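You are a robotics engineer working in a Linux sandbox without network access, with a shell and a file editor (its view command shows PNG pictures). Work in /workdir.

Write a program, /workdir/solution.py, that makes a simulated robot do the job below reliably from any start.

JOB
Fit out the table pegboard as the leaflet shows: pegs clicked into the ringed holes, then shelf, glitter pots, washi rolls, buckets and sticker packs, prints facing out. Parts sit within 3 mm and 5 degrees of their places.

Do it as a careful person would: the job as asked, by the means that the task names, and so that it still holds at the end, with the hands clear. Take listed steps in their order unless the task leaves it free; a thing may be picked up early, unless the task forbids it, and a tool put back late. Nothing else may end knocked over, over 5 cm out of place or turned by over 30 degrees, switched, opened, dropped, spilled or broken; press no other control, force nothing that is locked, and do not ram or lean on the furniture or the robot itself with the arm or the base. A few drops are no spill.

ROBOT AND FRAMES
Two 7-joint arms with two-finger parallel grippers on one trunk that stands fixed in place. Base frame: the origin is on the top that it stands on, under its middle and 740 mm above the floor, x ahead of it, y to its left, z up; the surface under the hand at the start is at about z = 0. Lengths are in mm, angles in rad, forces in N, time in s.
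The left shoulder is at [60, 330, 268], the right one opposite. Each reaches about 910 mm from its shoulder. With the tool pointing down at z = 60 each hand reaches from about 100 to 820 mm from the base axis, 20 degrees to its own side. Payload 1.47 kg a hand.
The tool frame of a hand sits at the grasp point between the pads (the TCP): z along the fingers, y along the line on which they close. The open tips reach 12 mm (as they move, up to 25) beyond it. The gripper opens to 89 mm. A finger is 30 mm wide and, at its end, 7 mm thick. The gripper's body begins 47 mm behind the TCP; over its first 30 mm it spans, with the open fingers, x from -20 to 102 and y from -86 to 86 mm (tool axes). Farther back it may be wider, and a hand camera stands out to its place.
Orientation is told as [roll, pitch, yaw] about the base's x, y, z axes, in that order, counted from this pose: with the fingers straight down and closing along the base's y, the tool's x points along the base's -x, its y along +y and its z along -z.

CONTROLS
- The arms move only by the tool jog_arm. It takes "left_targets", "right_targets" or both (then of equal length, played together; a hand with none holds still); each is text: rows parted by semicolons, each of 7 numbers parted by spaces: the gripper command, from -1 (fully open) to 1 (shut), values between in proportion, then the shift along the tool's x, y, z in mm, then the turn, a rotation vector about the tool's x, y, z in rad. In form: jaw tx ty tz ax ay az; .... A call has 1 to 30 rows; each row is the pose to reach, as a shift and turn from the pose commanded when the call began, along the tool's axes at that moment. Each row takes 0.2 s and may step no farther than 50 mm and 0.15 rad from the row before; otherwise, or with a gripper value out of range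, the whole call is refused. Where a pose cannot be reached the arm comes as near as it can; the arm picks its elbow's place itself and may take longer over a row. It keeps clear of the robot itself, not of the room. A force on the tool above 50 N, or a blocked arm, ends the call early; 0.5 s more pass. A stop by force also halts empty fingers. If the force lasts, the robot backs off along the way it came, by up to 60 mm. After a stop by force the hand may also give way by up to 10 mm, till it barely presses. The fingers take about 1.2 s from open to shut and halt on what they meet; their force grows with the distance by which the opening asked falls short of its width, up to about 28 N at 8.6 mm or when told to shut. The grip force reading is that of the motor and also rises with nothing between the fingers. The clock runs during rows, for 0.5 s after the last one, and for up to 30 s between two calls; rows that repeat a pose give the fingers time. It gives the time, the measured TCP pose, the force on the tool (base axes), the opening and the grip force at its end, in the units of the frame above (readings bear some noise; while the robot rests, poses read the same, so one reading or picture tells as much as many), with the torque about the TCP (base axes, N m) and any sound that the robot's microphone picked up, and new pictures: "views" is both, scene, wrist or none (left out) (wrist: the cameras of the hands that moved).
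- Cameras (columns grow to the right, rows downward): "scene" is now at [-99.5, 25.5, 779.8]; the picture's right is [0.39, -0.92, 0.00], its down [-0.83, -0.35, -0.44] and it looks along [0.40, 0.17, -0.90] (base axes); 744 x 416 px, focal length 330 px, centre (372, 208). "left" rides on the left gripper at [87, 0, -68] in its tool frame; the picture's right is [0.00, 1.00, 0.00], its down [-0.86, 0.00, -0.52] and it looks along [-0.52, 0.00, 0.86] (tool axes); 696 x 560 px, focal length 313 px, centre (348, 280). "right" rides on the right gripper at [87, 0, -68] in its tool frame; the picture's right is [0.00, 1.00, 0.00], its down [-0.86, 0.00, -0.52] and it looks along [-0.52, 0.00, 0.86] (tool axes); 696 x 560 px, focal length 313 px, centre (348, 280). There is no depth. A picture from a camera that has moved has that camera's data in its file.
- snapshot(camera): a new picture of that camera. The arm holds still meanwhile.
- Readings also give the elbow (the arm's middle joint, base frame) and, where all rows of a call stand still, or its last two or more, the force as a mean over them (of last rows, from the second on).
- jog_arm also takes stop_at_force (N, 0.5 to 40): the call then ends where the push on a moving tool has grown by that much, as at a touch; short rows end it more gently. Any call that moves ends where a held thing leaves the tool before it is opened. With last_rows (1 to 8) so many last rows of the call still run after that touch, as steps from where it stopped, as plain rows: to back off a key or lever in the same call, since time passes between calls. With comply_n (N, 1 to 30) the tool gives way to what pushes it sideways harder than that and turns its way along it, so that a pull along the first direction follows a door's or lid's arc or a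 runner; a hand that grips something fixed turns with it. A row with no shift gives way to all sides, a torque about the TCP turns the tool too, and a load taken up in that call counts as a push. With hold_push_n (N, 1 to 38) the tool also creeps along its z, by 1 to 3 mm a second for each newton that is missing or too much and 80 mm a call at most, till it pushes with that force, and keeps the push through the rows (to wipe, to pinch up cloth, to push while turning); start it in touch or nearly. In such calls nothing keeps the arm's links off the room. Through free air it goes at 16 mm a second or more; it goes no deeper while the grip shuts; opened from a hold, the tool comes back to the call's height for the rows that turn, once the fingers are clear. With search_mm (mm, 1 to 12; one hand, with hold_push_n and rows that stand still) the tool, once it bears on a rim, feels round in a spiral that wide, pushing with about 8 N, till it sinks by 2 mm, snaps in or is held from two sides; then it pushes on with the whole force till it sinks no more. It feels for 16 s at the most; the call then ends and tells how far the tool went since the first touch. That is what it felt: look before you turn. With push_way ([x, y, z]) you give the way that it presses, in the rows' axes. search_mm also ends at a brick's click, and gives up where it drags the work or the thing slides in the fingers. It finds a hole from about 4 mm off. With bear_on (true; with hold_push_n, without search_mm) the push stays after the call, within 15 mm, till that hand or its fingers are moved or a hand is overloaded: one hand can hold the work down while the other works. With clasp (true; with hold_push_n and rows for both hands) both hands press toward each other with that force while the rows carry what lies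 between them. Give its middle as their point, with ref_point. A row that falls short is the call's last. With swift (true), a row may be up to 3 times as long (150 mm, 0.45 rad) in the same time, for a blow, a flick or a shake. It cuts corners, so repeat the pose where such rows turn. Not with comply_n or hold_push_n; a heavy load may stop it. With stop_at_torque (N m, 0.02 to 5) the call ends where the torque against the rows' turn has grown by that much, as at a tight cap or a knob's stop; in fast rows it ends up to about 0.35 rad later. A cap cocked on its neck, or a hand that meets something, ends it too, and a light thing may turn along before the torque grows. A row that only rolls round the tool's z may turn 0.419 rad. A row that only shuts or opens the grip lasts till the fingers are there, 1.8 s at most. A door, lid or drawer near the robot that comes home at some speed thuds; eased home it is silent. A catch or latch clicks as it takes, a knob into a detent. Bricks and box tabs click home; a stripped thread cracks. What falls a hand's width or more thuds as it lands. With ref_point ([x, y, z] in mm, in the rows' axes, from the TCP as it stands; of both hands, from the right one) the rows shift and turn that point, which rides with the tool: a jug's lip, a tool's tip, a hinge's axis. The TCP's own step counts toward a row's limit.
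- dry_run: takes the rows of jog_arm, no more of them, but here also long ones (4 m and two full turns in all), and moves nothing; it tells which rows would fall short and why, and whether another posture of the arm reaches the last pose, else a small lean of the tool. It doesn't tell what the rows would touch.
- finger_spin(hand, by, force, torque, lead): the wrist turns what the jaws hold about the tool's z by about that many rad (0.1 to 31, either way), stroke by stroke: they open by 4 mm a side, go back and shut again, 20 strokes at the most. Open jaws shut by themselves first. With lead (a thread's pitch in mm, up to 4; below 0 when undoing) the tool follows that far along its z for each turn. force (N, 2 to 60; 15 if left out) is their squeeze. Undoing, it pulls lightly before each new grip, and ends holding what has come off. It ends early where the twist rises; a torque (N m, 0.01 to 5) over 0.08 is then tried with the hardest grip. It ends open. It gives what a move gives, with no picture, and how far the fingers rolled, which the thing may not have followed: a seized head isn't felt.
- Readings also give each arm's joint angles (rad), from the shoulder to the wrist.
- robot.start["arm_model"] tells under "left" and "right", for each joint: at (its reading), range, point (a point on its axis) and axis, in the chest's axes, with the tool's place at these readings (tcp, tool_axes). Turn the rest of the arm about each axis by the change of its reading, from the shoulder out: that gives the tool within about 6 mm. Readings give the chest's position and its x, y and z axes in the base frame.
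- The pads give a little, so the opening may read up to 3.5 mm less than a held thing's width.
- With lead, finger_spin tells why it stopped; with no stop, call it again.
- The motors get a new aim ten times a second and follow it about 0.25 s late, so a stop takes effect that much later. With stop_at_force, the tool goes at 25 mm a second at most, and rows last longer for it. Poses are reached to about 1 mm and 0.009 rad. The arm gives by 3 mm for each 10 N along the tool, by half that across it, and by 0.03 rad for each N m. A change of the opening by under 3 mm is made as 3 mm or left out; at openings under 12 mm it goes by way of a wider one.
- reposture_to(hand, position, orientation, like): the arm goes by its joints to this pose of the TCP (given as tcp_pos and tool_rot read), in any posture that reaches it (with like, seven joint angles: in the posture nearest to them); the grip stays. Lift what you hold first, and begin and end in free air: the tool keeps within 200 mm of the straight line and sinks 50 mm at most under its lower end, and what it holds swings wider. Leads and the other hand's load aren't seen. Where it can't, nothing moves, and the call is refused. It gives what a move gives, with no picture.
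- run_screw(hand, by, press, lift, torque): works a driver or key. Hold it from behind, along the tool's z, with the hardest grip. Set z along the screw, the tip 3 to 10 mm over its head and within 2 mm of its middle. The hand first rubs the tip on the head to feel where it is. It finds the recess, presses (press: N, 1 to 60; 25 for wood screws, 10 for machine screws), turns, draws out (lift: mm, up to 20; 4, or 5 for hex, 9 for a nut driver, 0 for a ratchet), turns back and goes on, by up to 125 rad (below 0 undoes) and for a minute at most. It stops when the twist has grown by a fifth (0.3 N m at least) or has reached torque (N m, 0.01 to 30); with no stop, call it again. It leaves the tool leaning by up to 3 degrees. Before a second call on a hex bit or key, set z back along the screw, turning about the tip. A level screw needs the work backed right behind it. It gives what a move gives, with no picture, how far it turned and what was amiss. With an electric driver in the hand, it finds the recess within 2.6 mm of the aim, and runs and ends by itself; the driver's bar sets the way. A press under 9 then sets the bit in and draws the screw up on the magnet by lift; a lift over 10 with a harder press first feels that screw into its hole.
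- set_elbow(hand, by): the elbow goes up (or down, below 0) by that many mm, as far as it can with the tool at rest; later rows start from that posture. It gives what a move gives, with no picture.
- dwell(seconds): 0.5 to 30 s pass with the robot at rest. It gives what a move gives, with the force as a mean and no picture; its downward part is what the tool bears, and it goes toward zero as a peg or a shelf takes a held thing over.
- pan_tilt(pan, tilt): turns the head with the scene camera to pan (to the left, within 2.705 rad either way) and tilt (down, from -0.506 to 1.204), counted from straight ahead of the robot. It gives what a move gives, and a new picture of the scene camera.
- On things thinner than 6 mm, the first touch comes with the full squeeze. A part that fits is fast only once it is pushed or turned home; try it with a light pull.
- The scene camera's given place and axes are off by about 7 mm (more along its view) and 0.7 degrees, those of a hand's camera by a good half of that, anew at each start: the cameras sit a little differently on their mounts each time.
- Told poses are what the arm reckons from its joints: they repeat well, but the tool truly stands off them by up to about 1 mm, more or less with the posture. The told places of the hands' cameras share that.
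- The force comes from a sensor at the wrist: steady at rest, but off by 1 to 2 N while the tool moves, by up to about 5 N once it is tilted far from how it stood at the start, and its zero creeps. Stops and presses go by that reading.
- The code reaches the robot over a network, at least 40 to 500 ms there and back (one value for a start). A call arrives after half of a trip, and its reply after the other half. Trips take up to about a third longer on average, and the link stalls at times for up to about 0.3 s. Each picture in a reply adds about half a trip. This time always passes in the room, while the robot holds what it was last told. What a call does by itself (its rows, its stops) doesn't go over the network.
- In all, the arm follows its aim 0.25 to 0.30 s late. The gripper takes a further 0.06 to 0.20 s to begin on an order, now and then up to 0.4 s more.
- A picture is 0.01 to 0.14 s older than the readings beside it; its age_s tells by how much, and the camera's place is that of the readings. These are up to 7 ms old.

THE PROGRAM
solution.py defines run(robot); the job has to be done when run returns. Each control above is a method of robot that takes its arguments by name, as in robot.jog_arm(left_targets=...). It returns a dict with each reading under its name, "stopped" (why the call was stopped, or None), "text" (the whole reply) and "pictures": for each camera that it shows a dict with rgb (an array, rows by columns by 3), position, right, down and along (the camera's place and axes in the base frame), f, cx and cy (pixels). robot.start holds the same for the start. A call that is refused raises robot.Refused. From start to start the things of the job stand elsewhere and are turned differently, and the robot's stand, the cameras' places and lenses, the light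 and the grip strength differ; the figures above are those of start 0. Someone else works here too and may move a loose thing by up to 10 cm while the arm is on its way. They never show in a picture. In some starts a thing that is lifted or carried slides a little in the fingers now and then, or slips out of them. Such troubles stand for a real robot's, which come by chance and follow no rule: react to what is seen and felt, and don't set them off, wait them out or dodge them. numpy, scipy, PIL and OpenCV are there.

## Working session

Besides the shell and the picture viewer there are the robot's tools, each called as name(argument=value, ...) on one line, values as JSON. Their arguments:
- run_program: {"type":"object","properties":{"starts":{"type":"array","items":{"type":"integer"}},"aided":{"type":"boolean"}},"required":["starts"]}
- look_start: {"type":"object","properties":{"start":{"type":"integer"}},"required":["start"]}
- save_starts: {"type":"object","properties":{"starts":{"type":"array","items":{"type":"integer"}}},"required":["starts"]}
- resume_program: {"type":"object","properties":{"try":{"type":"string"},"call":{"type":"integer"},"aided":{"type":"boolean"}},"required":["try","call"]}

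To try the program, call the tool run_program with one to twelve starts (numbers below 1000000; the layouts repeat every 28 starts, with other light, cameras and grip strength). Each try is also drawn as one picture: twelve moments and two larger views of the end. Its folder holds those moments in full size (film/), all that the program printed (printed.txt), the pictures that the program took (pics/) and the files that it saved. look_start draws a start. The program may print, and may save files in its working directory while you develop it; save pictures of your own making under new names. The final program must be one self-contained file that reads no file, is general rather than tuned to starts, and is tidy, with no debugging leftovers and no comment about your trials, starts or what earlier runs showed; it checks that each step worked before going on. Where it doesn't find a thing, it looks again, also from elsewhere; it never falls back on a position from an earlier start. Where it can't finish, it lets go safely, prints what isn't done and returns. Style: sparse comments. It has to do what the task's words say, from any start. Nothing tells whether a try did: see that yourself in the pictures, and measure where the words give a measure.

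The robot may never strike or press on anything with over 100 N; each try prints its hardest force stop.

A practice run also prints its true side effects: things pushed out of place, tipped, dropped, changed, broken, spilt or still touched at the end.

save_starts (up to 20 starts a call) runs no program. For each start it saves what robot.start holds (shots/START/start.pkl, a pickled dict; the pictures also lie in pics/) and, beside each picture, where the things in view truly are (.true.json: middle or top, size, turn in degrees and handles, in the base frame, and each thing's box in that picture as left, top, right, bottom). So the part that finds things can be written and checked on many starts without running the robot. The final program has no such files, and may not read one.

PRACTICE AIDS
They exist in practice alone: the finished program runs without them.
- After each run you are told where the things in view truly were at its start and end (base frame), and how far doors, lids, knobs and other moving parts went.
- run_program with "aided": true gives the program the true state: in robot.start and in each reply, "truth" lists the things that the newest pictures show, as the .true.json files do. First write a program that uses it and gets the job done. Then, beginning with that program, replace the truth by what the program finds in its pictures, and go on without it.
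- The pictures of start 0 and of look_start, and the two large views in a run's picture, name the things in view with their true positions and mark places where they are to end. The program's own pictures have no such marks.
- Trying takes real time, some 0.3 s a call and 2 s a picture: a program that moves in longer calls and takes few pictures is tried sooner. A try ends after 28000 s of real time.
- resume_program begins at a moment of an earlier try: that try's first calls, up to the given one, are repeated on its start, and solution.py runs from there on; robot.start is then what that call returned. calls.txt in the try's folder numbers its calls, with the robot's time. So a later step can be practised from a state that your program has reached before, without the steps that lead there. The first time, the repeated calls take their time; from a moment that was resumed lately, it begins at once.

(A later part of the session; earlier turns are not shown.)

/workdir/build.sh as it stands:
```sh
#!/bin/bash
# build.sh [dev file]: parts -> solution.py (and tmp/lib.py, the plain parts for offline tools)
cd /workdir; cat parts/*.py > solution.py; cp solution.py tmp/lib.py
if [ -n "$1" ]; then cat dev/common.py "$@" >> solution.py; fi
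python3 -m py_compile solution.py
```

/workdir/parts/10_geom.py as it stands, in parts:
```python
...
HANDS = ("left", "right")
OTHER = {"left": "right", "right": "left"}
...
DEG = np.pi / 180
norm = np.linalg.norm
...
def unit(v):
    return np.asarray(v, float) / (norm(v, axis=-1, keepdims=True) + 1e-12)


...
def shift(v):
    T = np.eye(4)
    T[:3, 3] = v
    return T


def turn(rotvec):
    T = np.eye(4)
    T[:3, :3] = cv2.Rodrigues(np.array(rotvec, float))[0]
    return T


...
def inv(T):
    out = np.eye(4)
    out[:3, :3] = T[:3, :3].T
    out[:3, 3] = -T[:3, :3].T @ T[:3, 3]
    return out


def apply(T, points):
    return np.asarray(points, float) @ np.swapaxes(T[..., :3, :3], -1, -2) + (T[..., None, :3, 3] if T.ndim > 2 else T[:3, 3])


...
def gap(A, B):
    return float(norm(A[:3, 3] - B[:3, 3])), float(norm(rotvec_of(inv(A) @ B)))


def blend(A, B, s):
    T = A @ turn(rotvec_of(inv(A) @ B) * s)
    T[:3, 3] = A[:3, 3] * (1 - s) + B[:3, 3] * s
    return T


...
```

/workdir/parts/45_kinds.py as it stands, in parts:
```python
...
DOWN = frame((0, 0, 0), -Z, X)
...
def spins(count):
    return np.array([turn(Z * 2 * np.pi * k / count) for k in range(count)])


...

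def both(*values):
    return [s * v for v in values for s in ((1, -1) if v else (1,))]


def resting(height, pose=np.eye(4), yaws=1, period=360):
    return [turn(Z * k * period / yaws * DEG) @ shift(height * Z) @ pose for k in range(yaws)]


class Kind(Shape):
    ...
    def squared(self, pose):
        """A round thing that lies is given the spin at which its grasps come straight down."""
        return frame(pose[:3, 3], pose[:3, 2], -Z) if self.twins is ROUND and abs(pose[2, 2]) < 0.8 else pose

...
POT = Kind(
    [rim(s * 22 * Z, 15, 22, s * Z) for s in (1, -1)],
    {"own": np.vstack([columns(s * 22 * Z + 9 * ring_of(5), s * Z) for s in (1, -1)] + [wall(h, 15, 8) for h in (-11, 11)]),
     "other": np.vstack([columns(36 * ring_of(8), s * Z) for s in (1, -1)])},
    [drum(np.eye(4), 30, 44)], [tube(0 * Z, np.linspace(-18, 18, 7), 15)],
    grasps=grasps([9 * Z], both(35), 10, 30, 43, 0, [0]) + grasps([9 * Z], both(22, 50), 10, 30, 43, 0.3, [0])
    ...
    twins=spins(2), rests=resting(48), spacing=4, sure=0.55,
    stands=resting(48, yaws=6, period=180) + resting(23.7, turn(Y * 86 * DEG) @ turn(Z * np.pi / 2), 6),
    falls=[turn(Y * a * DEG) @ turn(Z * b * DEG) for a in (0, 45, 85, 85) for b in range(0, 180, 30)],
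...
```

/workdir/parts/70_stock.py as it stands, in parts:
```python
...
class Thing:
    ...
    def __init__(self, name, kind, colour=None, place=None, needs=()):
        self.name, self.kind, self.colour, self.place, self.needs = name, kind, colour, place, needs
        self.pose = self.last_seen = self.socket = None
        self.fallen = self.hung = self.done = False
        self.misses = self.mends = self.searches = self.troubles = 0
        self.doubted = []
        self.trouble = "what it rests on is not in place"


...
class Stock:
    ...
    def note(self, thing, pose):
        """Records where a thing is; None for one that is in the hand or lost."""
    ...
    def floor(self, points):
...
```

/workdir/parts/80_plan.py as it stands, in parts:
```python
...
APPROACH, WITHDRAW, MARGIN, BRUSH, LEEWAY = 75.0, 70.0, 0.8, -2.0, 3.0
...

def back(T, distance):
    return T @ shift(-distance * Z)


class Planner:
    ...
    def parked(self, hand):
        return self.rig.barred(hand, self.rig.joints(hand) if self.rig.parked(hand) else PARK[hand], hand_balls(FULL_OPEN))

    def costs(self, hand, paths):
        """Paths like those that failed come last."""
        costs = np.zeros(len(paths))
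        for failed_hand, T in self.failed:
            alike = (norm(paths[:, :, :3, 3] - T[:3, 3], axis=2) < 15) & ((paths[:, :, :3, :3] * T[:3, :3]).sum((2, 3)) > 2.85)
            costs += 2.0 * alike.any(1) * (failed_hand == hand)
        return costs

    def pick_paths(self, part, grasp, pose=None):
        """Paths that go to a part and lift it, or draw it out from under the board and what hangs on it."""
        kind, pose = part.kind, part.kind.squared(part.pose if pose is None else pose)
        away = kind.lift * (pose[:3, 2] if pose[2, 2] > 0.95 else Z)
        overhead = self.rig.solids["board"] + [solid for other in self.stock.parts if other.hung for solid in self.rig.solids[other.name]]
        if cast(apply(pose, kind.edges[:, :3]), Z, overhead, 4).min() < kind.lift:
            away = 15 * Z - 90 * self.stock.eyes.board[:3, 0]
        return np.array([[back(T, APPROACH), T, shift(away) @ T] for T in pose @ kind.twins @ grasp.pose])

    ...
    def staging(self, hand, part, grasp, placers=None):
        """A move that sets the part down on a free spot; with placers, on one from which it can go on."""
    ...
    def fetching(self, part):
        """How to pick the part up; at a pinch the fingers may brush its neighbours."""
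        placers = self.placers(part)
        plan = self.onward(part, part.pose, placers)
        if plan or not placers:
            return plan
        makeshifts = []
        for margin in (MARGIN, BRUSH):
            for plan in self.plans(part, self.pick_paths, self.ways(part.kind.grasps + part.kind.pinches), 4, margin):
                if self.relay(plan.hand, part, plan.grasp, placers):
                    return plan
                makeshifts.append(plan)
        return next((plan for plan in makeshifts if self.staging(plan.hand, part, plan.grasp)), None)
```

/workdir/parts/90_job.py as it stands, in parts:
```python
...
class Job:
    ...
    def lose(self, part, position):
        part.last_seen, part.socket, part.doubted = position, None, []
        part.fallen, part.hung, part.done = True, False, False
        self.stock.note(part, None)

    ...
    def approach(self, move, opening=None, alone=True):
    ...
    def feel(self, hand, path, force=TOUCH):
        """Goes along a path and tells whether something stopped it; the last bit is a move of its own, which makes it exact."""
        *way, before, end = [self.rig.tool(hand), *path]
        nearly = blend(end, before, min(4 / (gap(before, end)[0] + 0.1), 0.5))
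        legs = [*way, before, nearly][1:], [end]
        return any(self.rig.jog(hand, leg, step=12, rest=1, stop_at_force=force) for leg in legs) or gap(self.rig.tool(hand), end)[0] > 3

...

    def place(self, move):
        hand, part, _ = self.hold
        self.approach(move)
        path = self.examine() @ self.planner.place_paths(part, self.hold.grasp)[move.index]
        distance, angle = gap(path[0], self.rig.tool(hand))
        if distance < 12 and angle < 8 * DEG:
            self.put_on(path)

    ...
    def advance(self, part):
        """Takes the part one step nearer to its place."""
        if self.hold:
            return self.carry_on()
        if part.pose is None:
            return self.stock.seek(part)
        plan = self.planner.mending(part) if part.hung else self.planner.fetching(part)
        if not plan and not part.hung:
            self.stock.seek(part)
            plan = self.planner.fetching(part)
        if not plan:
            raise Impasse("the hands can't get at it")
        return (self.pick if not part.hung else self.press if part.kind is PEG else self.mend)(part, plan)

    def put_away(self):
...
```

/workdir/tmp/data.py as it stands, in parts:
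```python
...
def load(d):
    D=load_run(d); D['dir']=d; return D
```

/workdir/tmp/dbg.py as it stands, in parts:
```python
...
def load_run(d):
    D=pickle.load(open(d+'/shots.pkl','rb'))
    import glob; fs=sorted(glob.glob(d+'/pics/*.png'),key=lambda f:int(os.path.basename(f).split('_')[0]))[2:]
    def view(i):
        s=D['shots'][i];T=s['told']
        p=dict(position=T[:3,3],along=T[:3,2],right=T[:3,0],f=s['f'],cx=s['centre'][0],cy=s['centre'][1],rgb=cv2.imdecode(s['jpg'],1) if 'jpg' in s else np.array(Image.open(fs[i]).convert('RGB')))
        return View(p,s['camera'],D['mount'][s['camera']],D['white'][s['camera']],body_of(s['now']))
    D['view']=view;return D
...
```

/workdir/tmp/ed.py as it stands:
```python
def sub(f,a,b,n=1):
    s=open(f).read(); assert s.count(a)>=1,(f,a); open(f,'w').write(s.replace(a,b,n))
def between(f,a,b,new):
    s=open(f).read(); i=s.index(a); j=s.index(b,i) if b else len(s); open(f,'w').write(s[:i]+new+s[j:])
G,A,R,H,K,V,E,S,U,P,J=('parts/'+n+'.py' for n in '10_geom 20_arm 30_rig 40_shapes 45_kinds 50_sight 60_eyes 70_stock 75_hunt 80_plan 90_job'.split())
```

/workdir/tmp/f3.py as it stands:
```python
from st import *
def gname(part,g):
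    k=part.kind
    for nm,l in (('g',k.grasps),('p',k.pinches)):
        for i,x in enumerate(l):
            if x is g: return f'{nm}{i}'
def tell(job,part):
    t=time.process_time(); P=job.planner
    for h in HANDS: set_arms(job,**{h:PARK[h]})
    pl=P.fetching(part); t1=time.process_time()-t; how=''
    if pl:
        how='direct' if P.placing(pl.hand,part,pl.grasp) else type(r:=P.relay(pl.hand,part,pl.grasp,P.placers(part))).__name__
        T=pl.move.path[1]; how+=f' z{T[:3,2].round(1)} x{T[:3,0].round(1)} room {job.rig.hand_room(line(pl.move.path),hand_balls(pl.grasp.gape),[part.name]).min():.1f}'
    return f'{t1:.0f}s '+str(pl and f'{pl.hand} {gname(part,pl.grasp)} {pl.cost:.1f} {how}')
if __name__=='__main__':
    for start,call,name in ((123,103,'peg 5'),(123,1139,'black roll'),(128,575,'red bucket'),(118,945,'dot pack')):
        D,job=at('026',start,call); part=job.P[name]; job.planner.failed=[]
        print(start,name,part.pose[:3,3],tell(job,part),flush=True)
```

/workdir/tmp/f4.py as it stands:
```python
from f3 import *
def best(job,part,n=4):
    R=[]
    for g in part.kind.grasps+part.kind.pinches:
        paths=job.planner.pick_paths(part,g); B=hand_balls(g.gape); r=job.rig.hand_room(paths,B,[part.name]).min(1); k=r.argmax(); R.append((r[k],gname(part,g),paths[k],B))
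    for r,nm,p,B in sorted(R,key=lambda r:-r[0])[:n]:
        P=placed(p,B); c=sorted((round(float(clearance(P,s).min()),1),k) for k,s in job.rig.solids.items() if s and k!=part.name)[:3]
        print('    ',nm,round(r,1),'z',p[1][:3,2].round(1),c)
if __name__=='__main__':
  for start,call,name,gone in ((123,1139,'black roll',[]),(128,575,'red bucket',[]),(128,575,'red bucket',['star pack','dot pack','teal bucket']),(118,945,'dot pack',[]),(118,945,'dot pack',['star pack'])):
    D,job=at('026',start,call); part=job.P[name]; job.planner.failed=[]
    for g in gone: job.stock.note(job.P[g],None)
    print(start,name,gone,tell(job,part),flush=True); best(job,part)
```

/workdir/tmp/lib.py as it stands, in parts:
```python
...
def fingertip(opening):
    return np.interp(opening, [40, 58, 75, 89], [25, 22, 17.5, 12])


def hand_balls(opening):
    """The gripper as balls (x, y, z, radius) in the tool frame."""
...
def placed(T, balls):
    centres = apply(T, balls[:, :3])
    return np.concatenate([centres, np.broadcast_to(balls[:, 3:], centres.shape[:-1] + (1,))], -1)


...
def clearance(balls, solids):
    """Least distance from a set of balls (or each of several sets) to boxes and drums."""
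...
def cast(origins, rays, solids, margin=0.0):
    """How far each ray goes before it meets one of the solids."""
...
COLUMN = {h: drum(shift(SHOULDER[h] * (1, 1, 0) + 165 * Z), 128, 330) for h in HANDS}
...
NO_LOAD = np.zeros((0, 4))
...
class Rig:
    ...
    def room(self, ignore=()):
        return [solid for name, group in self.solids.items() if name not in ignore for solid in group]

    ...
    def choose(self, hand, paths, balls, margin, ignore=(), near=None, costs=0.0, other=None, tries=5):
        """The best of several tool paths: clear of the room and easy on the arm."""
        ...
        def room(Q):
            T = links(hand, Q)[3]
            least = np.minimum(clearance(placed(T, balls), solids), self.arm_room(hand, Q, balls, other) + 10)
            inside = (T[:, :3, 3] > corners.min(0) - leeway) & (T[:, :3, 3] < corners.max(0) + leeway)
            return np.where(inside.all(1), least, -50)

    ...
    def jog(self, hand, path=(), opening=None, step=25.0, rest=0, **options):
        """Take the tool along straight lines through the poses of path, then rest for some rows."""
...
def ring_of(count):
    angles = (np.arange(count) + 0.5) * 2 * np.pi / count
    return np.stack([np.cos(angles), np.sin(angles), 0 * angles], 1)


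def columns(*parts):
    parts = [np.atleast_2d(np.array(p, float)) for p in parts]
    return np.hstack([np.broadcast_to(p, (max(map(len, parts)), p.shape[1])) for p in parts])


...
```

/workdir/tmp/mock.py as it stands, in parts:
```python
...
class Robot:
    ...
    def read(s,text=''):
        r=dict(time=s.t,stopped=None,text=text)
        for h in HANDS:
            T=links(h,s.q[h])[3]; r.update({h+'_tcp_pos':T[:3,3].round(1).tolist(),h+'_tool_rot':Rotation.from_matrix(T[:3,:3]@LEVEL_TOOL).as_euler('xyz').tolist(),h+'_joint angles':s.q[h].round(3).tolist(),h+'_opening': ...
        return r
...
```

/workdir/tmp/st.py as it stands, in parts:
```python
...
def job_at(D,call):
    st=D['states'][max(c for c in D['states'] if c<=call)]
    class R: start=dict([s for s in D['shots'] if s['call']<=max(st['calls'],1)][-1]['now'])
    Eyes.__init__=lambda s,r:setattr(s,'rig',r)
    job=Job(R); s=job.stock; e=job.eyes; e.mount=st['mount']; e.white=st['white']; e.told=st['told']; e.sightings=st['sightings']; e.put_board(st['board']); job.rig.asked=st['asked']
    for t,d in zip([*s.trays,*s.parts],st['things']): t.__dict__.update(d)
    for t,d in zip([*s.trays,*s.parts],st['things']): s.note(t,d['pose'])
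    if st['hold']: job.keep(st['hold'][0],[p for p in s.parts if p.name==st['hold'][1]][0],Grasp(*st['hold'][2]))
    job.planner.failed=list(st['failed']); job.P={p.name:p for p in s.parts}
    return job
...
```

```bash
cd /workdir && cat > tmp/e29.py <<'E'
import sys; sys.path.insert(0,'tmp')
from ed import *
sub(P,'''        if cast(apply(pose, kind.edges[:, :3]), Z, overhead, 4).min() < kind.lift:
            away = 15 * Z - 90 * self.stock.eyes.board[:3, 0]
        return np.array([[back(T, APPROACH), T, shift(away) @ T] for T in pose @ kind.twins @ grasp.pose])''',
'''        roofed = cast(apply(pose, kind.edges[:, :3]), Z, overhead, 4).min() < kind.lift
        return np.array([[back(T, APPROACH), T, back(T, APPROACH) if roofed else shift(away) @ T] for T in pose @ kind.twins @ grasp.pose])''')
sub(K,"+ resting(23.7, turn(Y * 86 * DEG) @ turn(Z * np.pi / 2), 6),","+ [T for a in (90, 40, 140) for T in resting(23.7, turn(Y * 86 * DEG) @ turn(Z * a * DEG), 6)],")
E
python3 tmp/e29.py && ./build.sh && export OMP_NUM_THREADS=1 && timeout 300 python3 tmp/f3.py; cat > tmp/f6.py <<'E'
# coverage of fetching for synthetic fallen poses near the board. f6.py seed n lo hi
from f4 import *
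import glob
rng=np.random.default_rng(int(sys.argv[1])); runs=sorted(glob.glob('runs/024_start*')); lo,hi=map(float,sys.argv[3:5])
for n in range(int(sys.argv[2])):
    d=runs[rng.integers(len(runs))]; D=load_run(d); c=[c for c,st in D['states'].items() if st['hold']]; job=job_at(D,c[rng.integers(len(c))])
    part=job.hold.part; job.rig.load[job.hold.hand]=NO_LOAD; job.hold=None; s=job.stock; k=part.kind; job.planner.failed=[]
    if len(sys.argv)>5 and sys.argv[5] not in part.name: continue
    for _ in range(200):
        rest=k.stands[rng.integers(len(k.stands))]; p=apply(job.eyes.board,(rng.uniform(lo,hi),np.clip(part.place[1,3]*(k is not POT)+140*(k is POT)+rng.normal(0,90),-330,330),-100)); p[2]=s.floor(p[None])[0]
        pose=shift(p)@turn(Z*rng.uniform(0,7))@rest
        if clearance(placed(pose,k.load*(1,1,1,.8)),job.rig.room(('floors',)))>0: break
    else: continue
    part.fallen=True; s.note(part,k.squared(pose)); r=tell(job,part)
    print(d[-2:],part.name,apply(inv(job.eyes.board),p)[:2].round(),'axis',pose[:3,2].round(1),r[:40],flush=True)
    if r.endswith('None'): best(job,part,1)
E
(timeout 250 python3 tmp/f6.py 1 30 -90 15 > tmp/o_a.txt 2>&1 &); timeout 250 python3 tmp/f6.py 2 30 -90 15 > tmp/o_b.txt 2>&1; sleep 10; cat tmp/o_a.txt tmp/o_b.txt | sed -E 's/\[ +/[/g; s/ +/ /g'
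```

```text
123 peg 5 [571.93 370.19   6.  ] 2s left p31 17.2 Meeting z[ 0.5  0.7 -0.5] x[0.  0.5 0.8] room -0.7
123 black roll [583.69 109.24   7.49] 1s left p6 13.9 Move z[ 0.9 -0.1 -0.5] x[ 0.5 -0.1  0.9] room -0.5
128 red bucket [530.33 -50.74  26.96] 1s left p89 10.5 Move z[ 0.4 -0.6 -0.7] x[-0.1 -0.7  0.7] room 2.4
118 dot pack [ 482.23 -331.31   22.06] 1s None
63 shelf [-75. 23.] axis [0.8 0.6 0. ] 1s None
 g48 -1.0 z [0.2 -0.3 -1. ] [(-1.0, 'peg 3'), (0.5, 'peg 7'), (16.7, 'peg 2')]
75 teal bucket [-3. -18.] axis [-0.2 1. 0.1] 1s None
 g0 -50.0 z [0.1 -0.7 0.7] [(-129.8, 'floors'), (8.9, 'board'), (60.9, 'peg tray')]
56 peg 1 [-33. 144.] axis [-0. 1. 0.] 1s left p43 12.7 Meeting z[0.8 0. -0.
69 peg 2 [-42. 144.] axis [-0.9 -0.4 0. ] 0s left g5 7.9 direct z[0.4 0.2 -0.9] 
75 peg 6 [-11. 185.] axis [0.3 -1. 0. ] 1s None
 p31 -5.5 z [0.3 -0.8 -0.5] [(-5.5, 'peg 9'), (-0.4, 'board'), (0.8, 'feet')]
60 peg 3 [11. -100.] axis [1. -0.1 0. ] 1s right p30 10.3 Meeting z[0.9 -0.1 -0
75 peg 7 [12. 59.] axis [-0.7 0.7 0. ] 1s None
 p30 -7.2 z [0.6 -0.6 -0.5] [(-7.2, 'peg 2'), (-6.2, 'peg 1'), (-1.0, 'peg tray')]
56 peg 9 [-8. -26.] axis [-0.1 1. 0. ] 2s left p46 14.5 Meeting z[0.8 0.1 -0.
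63 peg 1 [-0. 149.] axis [-1. -0.2 0. ] 1s right p29 11.4 Meeting z[0.7 -0. -0
63 teal roll [-37. 79.] axis [0. 0. 1.] 1s left p6 9.8 Move z[0.7 0.5 -0.5] x[
56 peg 3 [-18. 99.] axis [-1. 0.2 0. ] 1s right p15 13.0 Meeting z[0.9 -0.1 -0
69 peg 9 [-70. -131.] axis [-0.5 0.9 0. ] 2s left p30 9.9 Meeting z[0.4 -0.8 -0.5
69 red bucket [-46. -142.] axis [-0.6 0.8 0.1] 1s None
 g16 -7.9 z [0.4 -0.1 -0.9] [(-7.9, 'board'), (-3.4, 'teal bucket'), (2.0, 'floors')]
75 gold pot [7. 7.] axis [0.1 1. 0. ] 1s left p26 10.7 Move z[0.9 -0.1 -0.5] 
56 blue pot [-9. -7.] axis [0.9 -0.4 0. ] 1s right p15 13.2 Move z[0.9 -0.2 -0.4]
60 peg 6 [-3. 152.] axis [-0.9 0.5 0. ] 1s None
 p13 -15.4 z [0.7 -0.2 -0.7] [(-15.4, 'peg 1'), (-8.5, 'peg 2'), (0.9, 'gold pot')]
69 peg 6 [-50. 82.] axis [0.6 -0.8 0. ] 1s left p46 12.3 Meeting z[0.7 0.5 -0.
68 peg 4 [1. -81.] axis [1. 0.2 0. ] 1s left p14 9.3 Meeting z[0.9 0.2 -0.5
60 peg 7 [-69. -66.] axis [-0.6 -0.8 0. ] 2s left p27 11.3 Meeting z[0.4 0.2 -0.
68 peg 4 [-82. -57.] axis [1. -0.2 0. ] 0s right g5 5.0 direct z[0.4 -0.1 -0.9]
60 black roll [-20. 117.] axis [0. 0. 1.] 1s left p6 10.5 Move z[0.8 -0.3 -0.5] x
63 teal roll [-14. -152.] axis [0. 0. 1.] 1s right p6 10.8 Move z[0.7 -0.4 -0.5] 
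68 peg 9 [-69. -157.] axis [-0.6 0.8 0. ] 2s right p31 13.8 Meeting z[0.5 -0.7 -0
56 black roll [-7. 194.] axis [0. 0. 1.] 1s left p6 13.7 Move z[0.8 -0.2 -0.5] x
60 peg 7 [-18. 71.] axis [-1. 0.2 0. ] 2s right p6 9.7 Move z[0.8 -0.2 -0.5] x
56 shelf [-59. 119.] axis [0. 0. 1.] 1s None
 p41 -19.2 z [0. -0.7 -0.7] [(-19.2, 'board'), (-9.1, 'peg 1'), (-4.4, 'peg 6')]
75 peg 4 [-48. -123.] axis [0.9 -0.3 0. ] 1s left g6 6.9 Meeting z[0.2 -0.1 -1. ]
75 teal roll [-13. -11.] axis [0. 0. 1.] 1s left p6 10.9 Move z[0.9 -0.1 -0.5] x
56 star pack [-2. -56.] axis [0.9 0.5 0. ] 2s None
 p155 -16.8 z [0.6 0.3 -0.7] [(-16.8, 'teal bucket'), (-4.1, 'peg 4'), (-1.1, 'board')]
56 pink pot [-35. 83.] axis [0.4 -0.9 0. ] 1s left p26 8.5 Move z[0.8 0.3 -0.5] x
75 peg 7 [-5. -150.] axis [-0.5 -0.9 0. ] 1s None
 p46 -8.4 z [0.7 -0.4 -0.5] [(-8.4, 'board'), (1.1, 'dot pack'), (3.6, 'floors')]
60 teal bucket [-70. -0.] axis [0.6 0.8 0.1] 1s left p72 7.7 Move z[0.3 -0.2 -0.9] x
60 blue pot [-74. 110.] axis [-0. -1. 0.] 1s left p1 9.3 Move z[0.5 -0. -0.9] x[
68 star pack [-24. -21.] axis [-0.1 1. 0. ] 2s None
 p141 -47.5 z [0.1 -0.9 -0.5] [(-47.5, 'board'), (-37.3, 'pink roll'), (-36.5, 'peg 2')]
63 peg 8 [-54. -53.] axis [1. -0. 0.] 2s left p6 9.3 Move z[0.9 -0. -0.5] x[
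60 teal bucket [-57. 0.] axis [-1. -0.2 0.1] 1s right p40 9.9 Move z[0.7 -0.1 -0.7] 
68 blue pot [-19. 205.] axis [0. 0. 1.] 0s left g7 12.4 direct z[0.8 -0.4 -0.5]
63 peg 9 [4. -48.] axis [0.5 0.9 0. ] 1s None
 p29 -11.1 z [0.5 0.5 -0.7] [(-11.1, 'board'), (-2.1, 'peg 5'), (-0.5, 'peg 4')]
63 shelf [-27. -24.] axis [0. 0. 1.] 1s left g9 3.4 Meeting z[0.5 -0.2 -0.8]
75 teal roll [-80. -68.] axis [0. 0. 1.] 1s left p6 9.4 Move z[0.6 -0.6 -0.5] x[
68 blue pot [8. 139.] axis [0.8 -0.6 0. ] 1s None
 p15 -11.6 z [0.8 -0.4 -0.4] [(-11.6, 'peg 1'), (-9.2, 'board'), (2.4, 'floors')]
68 red bucket [-32. -173.] axis [0. 0. 1.] 1s None
 p100 -11.3 z [0.7 -0.3 -0.7] [(-11.3, 'dot pack'), (-9.4, 'teal bucket'), (7.3, 'rack tray')]
69 peg 8 [-8. -79.] axis [-0.3 -1. 0. ] 1s None
 p47 -0.7 z [0.8 -0.2 -0.5] [(-0.7, 'peg 4'), (0.4, 'board'), (3.6, 'floors')]
63 peg 1 [-78. 313.] axis [-0.6 0.8 0. ] 1s left p8 7.7 Meeting z[-0. 0. -1.] x[
69 peg 6 [-35. 214.] axis [-1. -0.2 0. ] 1s None
 p12 4.8 z [0.6 0.2 -0.7] [(2.7, 'floors'), (4.8, 'peg 1'), (4.9, 'gold pot')]
63 dot pack [6. -128.] axis [0.4 -0.9 0. ] 2s None
 p159 -26.6 z [0.3 -0.8 -0.5] [(-26.6, 'peg 3'), (-24.4, 'board'), (-23.1, 'teal roll')]
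60 black roll [-31. 169.] axis [0. 0. 1.] 1s None
 p6 -2.5 z [0.8 0.4 -0.5] [(-2.5, 'peg 2'), (-1.7, 'peg 3'), (0.4, 'peg tray')]
60 teal bucket [-42. -156.] axis [0. 0. 1.] 1s right g47 9.7 Move z[0.5 -0.8 -0.4] 
75 teal bucket [-81. -66.] axis [0.6 -0.8 0.1] 1s right p42 8.5 Move z[0.3 0.2 -0.9] 
56 peg 8 [-6. 2.] axis [0.6 -0.8 0. ] 2s None
 p31 -5.7 z [0.6 -0.6 -0.5] [(-5.7, 'peg 3'), (2.5, 'floors'), (3.1, 'peg 2')]
63 pink pot [-47. 19.] axis [0.9 -0.5 0. ] 1s left p13 10.4 Move z[0.8 0. -0.6] 
56 dot pack [3. -148.] axis [-1. -0.3 0. ] 2s None
 p31 -12.6 z [0.8 0.2 -0.5] [(-12.6, 'rack tray'), (-11.3, 'red bucket'), (2.6, 'floors')]
56 pink pot [-32. 100.] axis [0. 0. 1.] 1s None
 p15 -6.6 z [0.5 -0.2 -0.9] [(-6.6, 'peg 2'), (-0.8, 'peg 3'), (2.3, 'shelf')]
68 peg 1 [-20. 137.] axis [-0.2 1. 0. ] 1s None
 p44 -2.3 z [0.6 0.1 -0.8] [(-2.3, 'blue pot'), (0.3, 'board'), (4.1, 'floors')]
75 peg 5 [-17. -171.] axis [0.8 -0.6 0. ] 2s left p33 12.6 Meeting z[0.2 0.2 -1.
75 blue pot [-17. 164.] axis [-0.8 0.6 0. ] 1s None
 p15 -4.2 z [0.7 -0.5 -0.5] [(-4.2, 'peg 1'), (-0.3, 'peg tray'), (3.9, 'board')]
68 red bucket [-62. -158.] axis [0. 0. 1.] 1s None
 g27 -7.0 z [0.8 -0.3 -0.6] [(-7.0, 'dot pack'), (1.8, 'teal bucket'), (2.0, 'rack tray')]
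68 peg 2 [-86. 76.] axis [-0.4 0.9 0. ] 2s left p0 6.4 Move z[0. 0. -1.] x[0.
69 peg 4 [4. -171.] axis [-0.6 -0.8 0. ] 1s None
 p29 -7.3 z [0.6 0.4 -0.7] [(-7.3, 'dot pack'), (2.0, 'board'), (2.6, 'floors')]
68 peg 9 [-40. -126.] axis [-0.1 1. 0. ] 2s right p1 14.8 Move z[0.3 0. -1. ] 
```

```bash
cd /workdir && cat > tmp/e30.py <<'E'
import sys; sys.path.insert(0,'tmp')
from ed import *
sub(K,'''def both(*values):''','''def tiptoe(T):
    """The pose, turned like T, that has the lowest edge of the shut fingers at the origin."""
    corners = apply(T, [(x, y, fingertip(0)) for x in (15, -15) for y in (7, -7)])
    return shift(-corners[corners[:, 2] < corners[:, 2].min() + 0.5].mean(0)) @ T


def both(*values):''')
sub(P,'''

def back(T, distance):''','''TIPTOES = np.array([tiptoe(spin @ turn(Y * tilt * DEG) @ DOWN @ roll) for spin in spins(16) for tilt in (15, 32, 46, 58) for roll in spins(4)])


def back(T, distance):''')
open(P,'a').write('''

    def sliding(self, part):
        """For a part that no pinch gets at: a move that lays the shut fingers on its top, a little behind, and draws it into the open."""
        balls, solids = placed(part.pose, part.kind.load * (1, 1, 1, 1 / 1.2)), self.rig.room(("floors", part.name))
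        slides = np.array([0 * Z, *(way * distance for way in ring_of(16) for distance in (25, 50, 85))])
        swept = np.array([[placed(shift(slide * s + 2 * Z), balls) for s in np.linspace(0, 1, 7)] for slide in slides])
        room = clearance(swept, solids)
        above = clearance(columns(part.pose[:3, 3] + slides + 75 * Z, 0)[:, None], solids + list(COLUMN.values()))
        gain = np.where(room.min(1) > min(room[0, 0], 0) - 1, np.minimum(above, 70) + np.minimum(room[:, -1], 15) - norm(slides, axis=1) / 10, -np.inf)
        tops = balls[balls[:, 2] + balls[:, 3] > (balls[:, 2] + balls[:, 3]).max() - 4]
        tops = tops[[(tops[:, :3] @ way).argmax() for way in ring_of(6)]]
        for slide in slides[np.argsort(-gain)[:min((gain > gain[0] + 5).sum(), 8)]]:
            spots = np.unique(tops[:, :3] + tops[:, 3:] * (0.8 * Z - 0.6 * unit(slide)), axis=0)
            paths = np.array([[back(T, APPROACH), T, shift(slide) @ T, back(shift(slide) @ T, 40)] for spot in spots for T in shift(spot) @ TIPTOES])
            moves = [self.rig.choose(hand, paths, hand_balls(0), MARGIN, [part.name], None, self.costs(hand, paths), self.parked(OTHER[hand])) for hand in HANDS]
            if any(moves):
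                return min(filter(None, moves), key=lambda move: move.cost)
        return None
''')
s=open(P).read().replace("return next((plan for plan in makeshifts if self.staging(plan.hand, part, plan.grasp)), None)\n\n\n","return next((plan for plan in makeshifts if self.staging(plan.hand, part, plan.grasp)), None)\n\n"); open(P,'w').write(s)
sub(J,'''    def place(self, move):''','''    def slide(self, part, move):
        rig, hand, (before, start, end, _) = self.rig, move.hand, move.path
        self.approach(move, 0)
        self.planner.failed.append((hand, start))
        self.lose(part, (part.pose + end - start)[:3, 3])
        part.slides += 1
        self.feel(hand, [blend(start, before, 0.4), shift(3 * Z) @ start], 4)
        tool = rig.tool(hand)
        if gap(tool, start)[0] < 9:
            rig.jog(hand, [tool] * 5 + [shift((end - start)[:3, 3]) @ tool], step=4, hold_push_n=4, push_way=(-tool[2, :3]).tolist())
            rig.jog(hand, [shift(5 * Z) @ rig.tool(hand)], step=4)
        self.feel(hand, [back(rig.tool(hand), 40)])

    def place(self, move):''')
sub(J,'''            plan = self.planner.fetching(part)
''','''            plan = self.planner.fetching(part)
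            move = not plan and part.slides < 5 and self.planner.sliding(part)
            if move:
                return self.slide(part, move)
''')
sub(S,"self.misses = self.mends = self.searches = self.troubles = 0","self.misses = self.mends = self.searches = self.slides = self.troubles = 0")
sub('tmp/f6.py',"if r.endswith('None'): best(job,part,1)","""if r.endswith('None'):
        for it in range(3):
            t=time.process_time(); m=job.planner.sliding(part)
            if not m: print('     no slide',f'{time.process_time()-t:.0f}s'); break
            v=(m.path[2]-m.path[1])[:3,3]; s.note(part,shift(v)@part.pose); r=tell(job,part)
            print('     slide',v.round(),'z',m.path[1][:3,2].round(1),f'{time.process_time()-t:.0f}s',r[:30])
            if not r.endswith('None'): break""")
sub('tmp/f6.py',"    print(d[-2:],part.name,","    r.endswith('None') and print(d[-2:],part.name,")
sub('tmp/st.py',"    for t,d in zip([*s.trays,*s.parts],st['things']): t.__dict__.update(d)","    for t,d in zip([*s.trays,*s.parts],st['things']): t.__dict__.update(d)")
E
python3 tmp/e30.py && ./build.sh && export OMP_NUM_THREADS=1; (timeout 550 python3 tmp/f6.py 1 30 -90 15 > tmp/o_a.txt 2>&1 &); timeout 550 python3 tmp/f6.py 2 30 -90 15 > tmp/o_b.txt 2>&1; sleep 20; cat tmp/o_a.txt tmp/o_b.txt | sed -E 's/\[ +/[/g; s/ +/ /g'
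```

```text
63 shelf [-75. 23.] axis [0.8 0.6 0. ] 2s None
 slide [-49. -10. 0.] z [0.2 -0.2 -1. ] 1s 0s right g46 4.2 direct z[-0. 
75 teal bucket [-3. -18.] axis [-0.2 1. 0.1] 1s None
 no slide 4s
75 peg 6 [-11. 185.] axis [0.3 -1. 0. ] 1s None
 no slide 1s
75 peg 7 [12. 59.] axis [-0.7 0.7 0. ] 1s None
 no slide 2s
69 red bucket [-46. -142.] axis [-0.6 0.8 0.1] 1s None
 slide [-21. -14. 0.] z [0.8 -0.3 -0.5] 2s 1s None
 no slide 0s
60 peg 6 [-3. 152.] axis [-0.9 0.5 0. ] 1s None
 no slide 2s
56 shelf [-59. 119.] axis [0. 0. 1.] 1s None
 slide [21. -14. 0.] z [0.5 0.2 -0.8] 2s 1s None
 no slide 0s
56 star pack [-2. -56.] axis [0.9 0.5 0. ] 2s None
 slide [-71. 47. 0.] z [0.8 -0.3 -0.5] 2s 1s left p155 11.3 Meeting z[0
75 peg 7 [-5. -150.] axis [-0.5 -0.9 0. ] 2s None
 no slide 2s
68 star pack [-24. -21.] axis [-0.1 1. 0. ] 2s None
 slide [-83. 17. 0.] z [0.7 0.3 -0.7] 2s 1s left p83 8.2 Meeting z[0. 
63 peg 9 [4. -48.] axis [0.5 0.9 0. ] 2s None
 slide [-83. 17. 0.] z [0.8 -0.3 -0.5] 3s 2s left p24 8.9 Meeting z[0. 
68 blue pot [8. 139.] axis [0.8 -0.6 0. ] 1s None
 no slide 2s
68 red bucket [-32. -173.] axis [0. 0. 1.] 1s None
 slide [-25. 5. 0.] z [0.5 -0. -0.8] 2s 1s None
 no slide 0s
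69 peg 8 [-8. -79.] axis [-0.3 -1. 0. ] 2s None
 slide [-83. 17. 0.] z [0.7 -0. -0.7] 3s 2s right p11 9.5 Meeting z[0.
69 peg 6 [-35. 214.] axis [-1. -0.2 0. ] 1s None
 no slide 1s
63 dot pack [6. -128.] axis [0.4 -0.9 0. ] 2s None
 no slide 4s
60 black roll [-31. 169.] axis [0. 0. 1.] 1s None
 no slide 0s
56 peg 8 [-6. 2.] axis [0.6 -0.8 0. ] 2s None
 slide [-83. -17. 0.] z [0.7 0.3 -0.7] 1s 0s left g6 6.4 direct z[0.1 -
56 dot pack [3. -148.] axis [-1. -0.3 0. ] 2s None
 slide [-25. 5. 0.] z [0.7 -0. -0.7] 5s 3s left p63 15.7 Move z[0.8 
56 pink pot [-32. 100.] axis [0. 0. 1.] 1s None
 slide [-83. -17. 0.] z [0.8 -0. -0.5] 1s 0s left g3 3.9 direct z[0.3 
68 peg 1 [-20. 137.] axis [-0.2 1. 0. ] 1s None
 slide [-47. -71. 0.] z [0.8 0.3 -0.5] 1s 0s left g5 5.5 direct z[0.1 -
75 blue pot [-17. 164.] axis [-0.8 0.6 0. ] 1s None
 slide [-25. 5. 0.] z [0.8 -0. -0.5] 1s 1s None
 no slide 0s
68 red bucket [-62. -158.] axis [0. 0. 1.] 1s None
 no slide 0s
69 peg 4 [4. -171.] axis [-0.6 -0.8 0. ] 1s None
 slide [-47. 71. 0.] z [0.6 -0.6 -0.5] 3s 2s left p3 9.1 Meeting z[0.4 
```

```bash
cd /workdir && wc -l parts/*.py && cat build.sh
```

```text
   104 parts/10_geom.py
   193 parts/20_arm.py
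   327 parts/30_rig.py
   131 parts/40_shapes.py
   176 parts/45_kinds.py
   293 parts/50_sight.py
   178 parts/60_eyes.py
   248 parts/70_stock.py
   155 parts/75_hunt.py
   203 parts/80_plan.py
   414 parts/90_job.py
  2422 total
#!/bin/bash
# build.sh [dev file]: parts -> solution.py (and tmp/lib.py, the plain parts for offline tools)
cd /workdir; cat parts/*.py > solution.py; cp solution.py tmp/lib.py
if [ -n "$1" ]; then cat dev/common.py "$@" >> solution.py; fi
python3 -m py_compile solution.py
```

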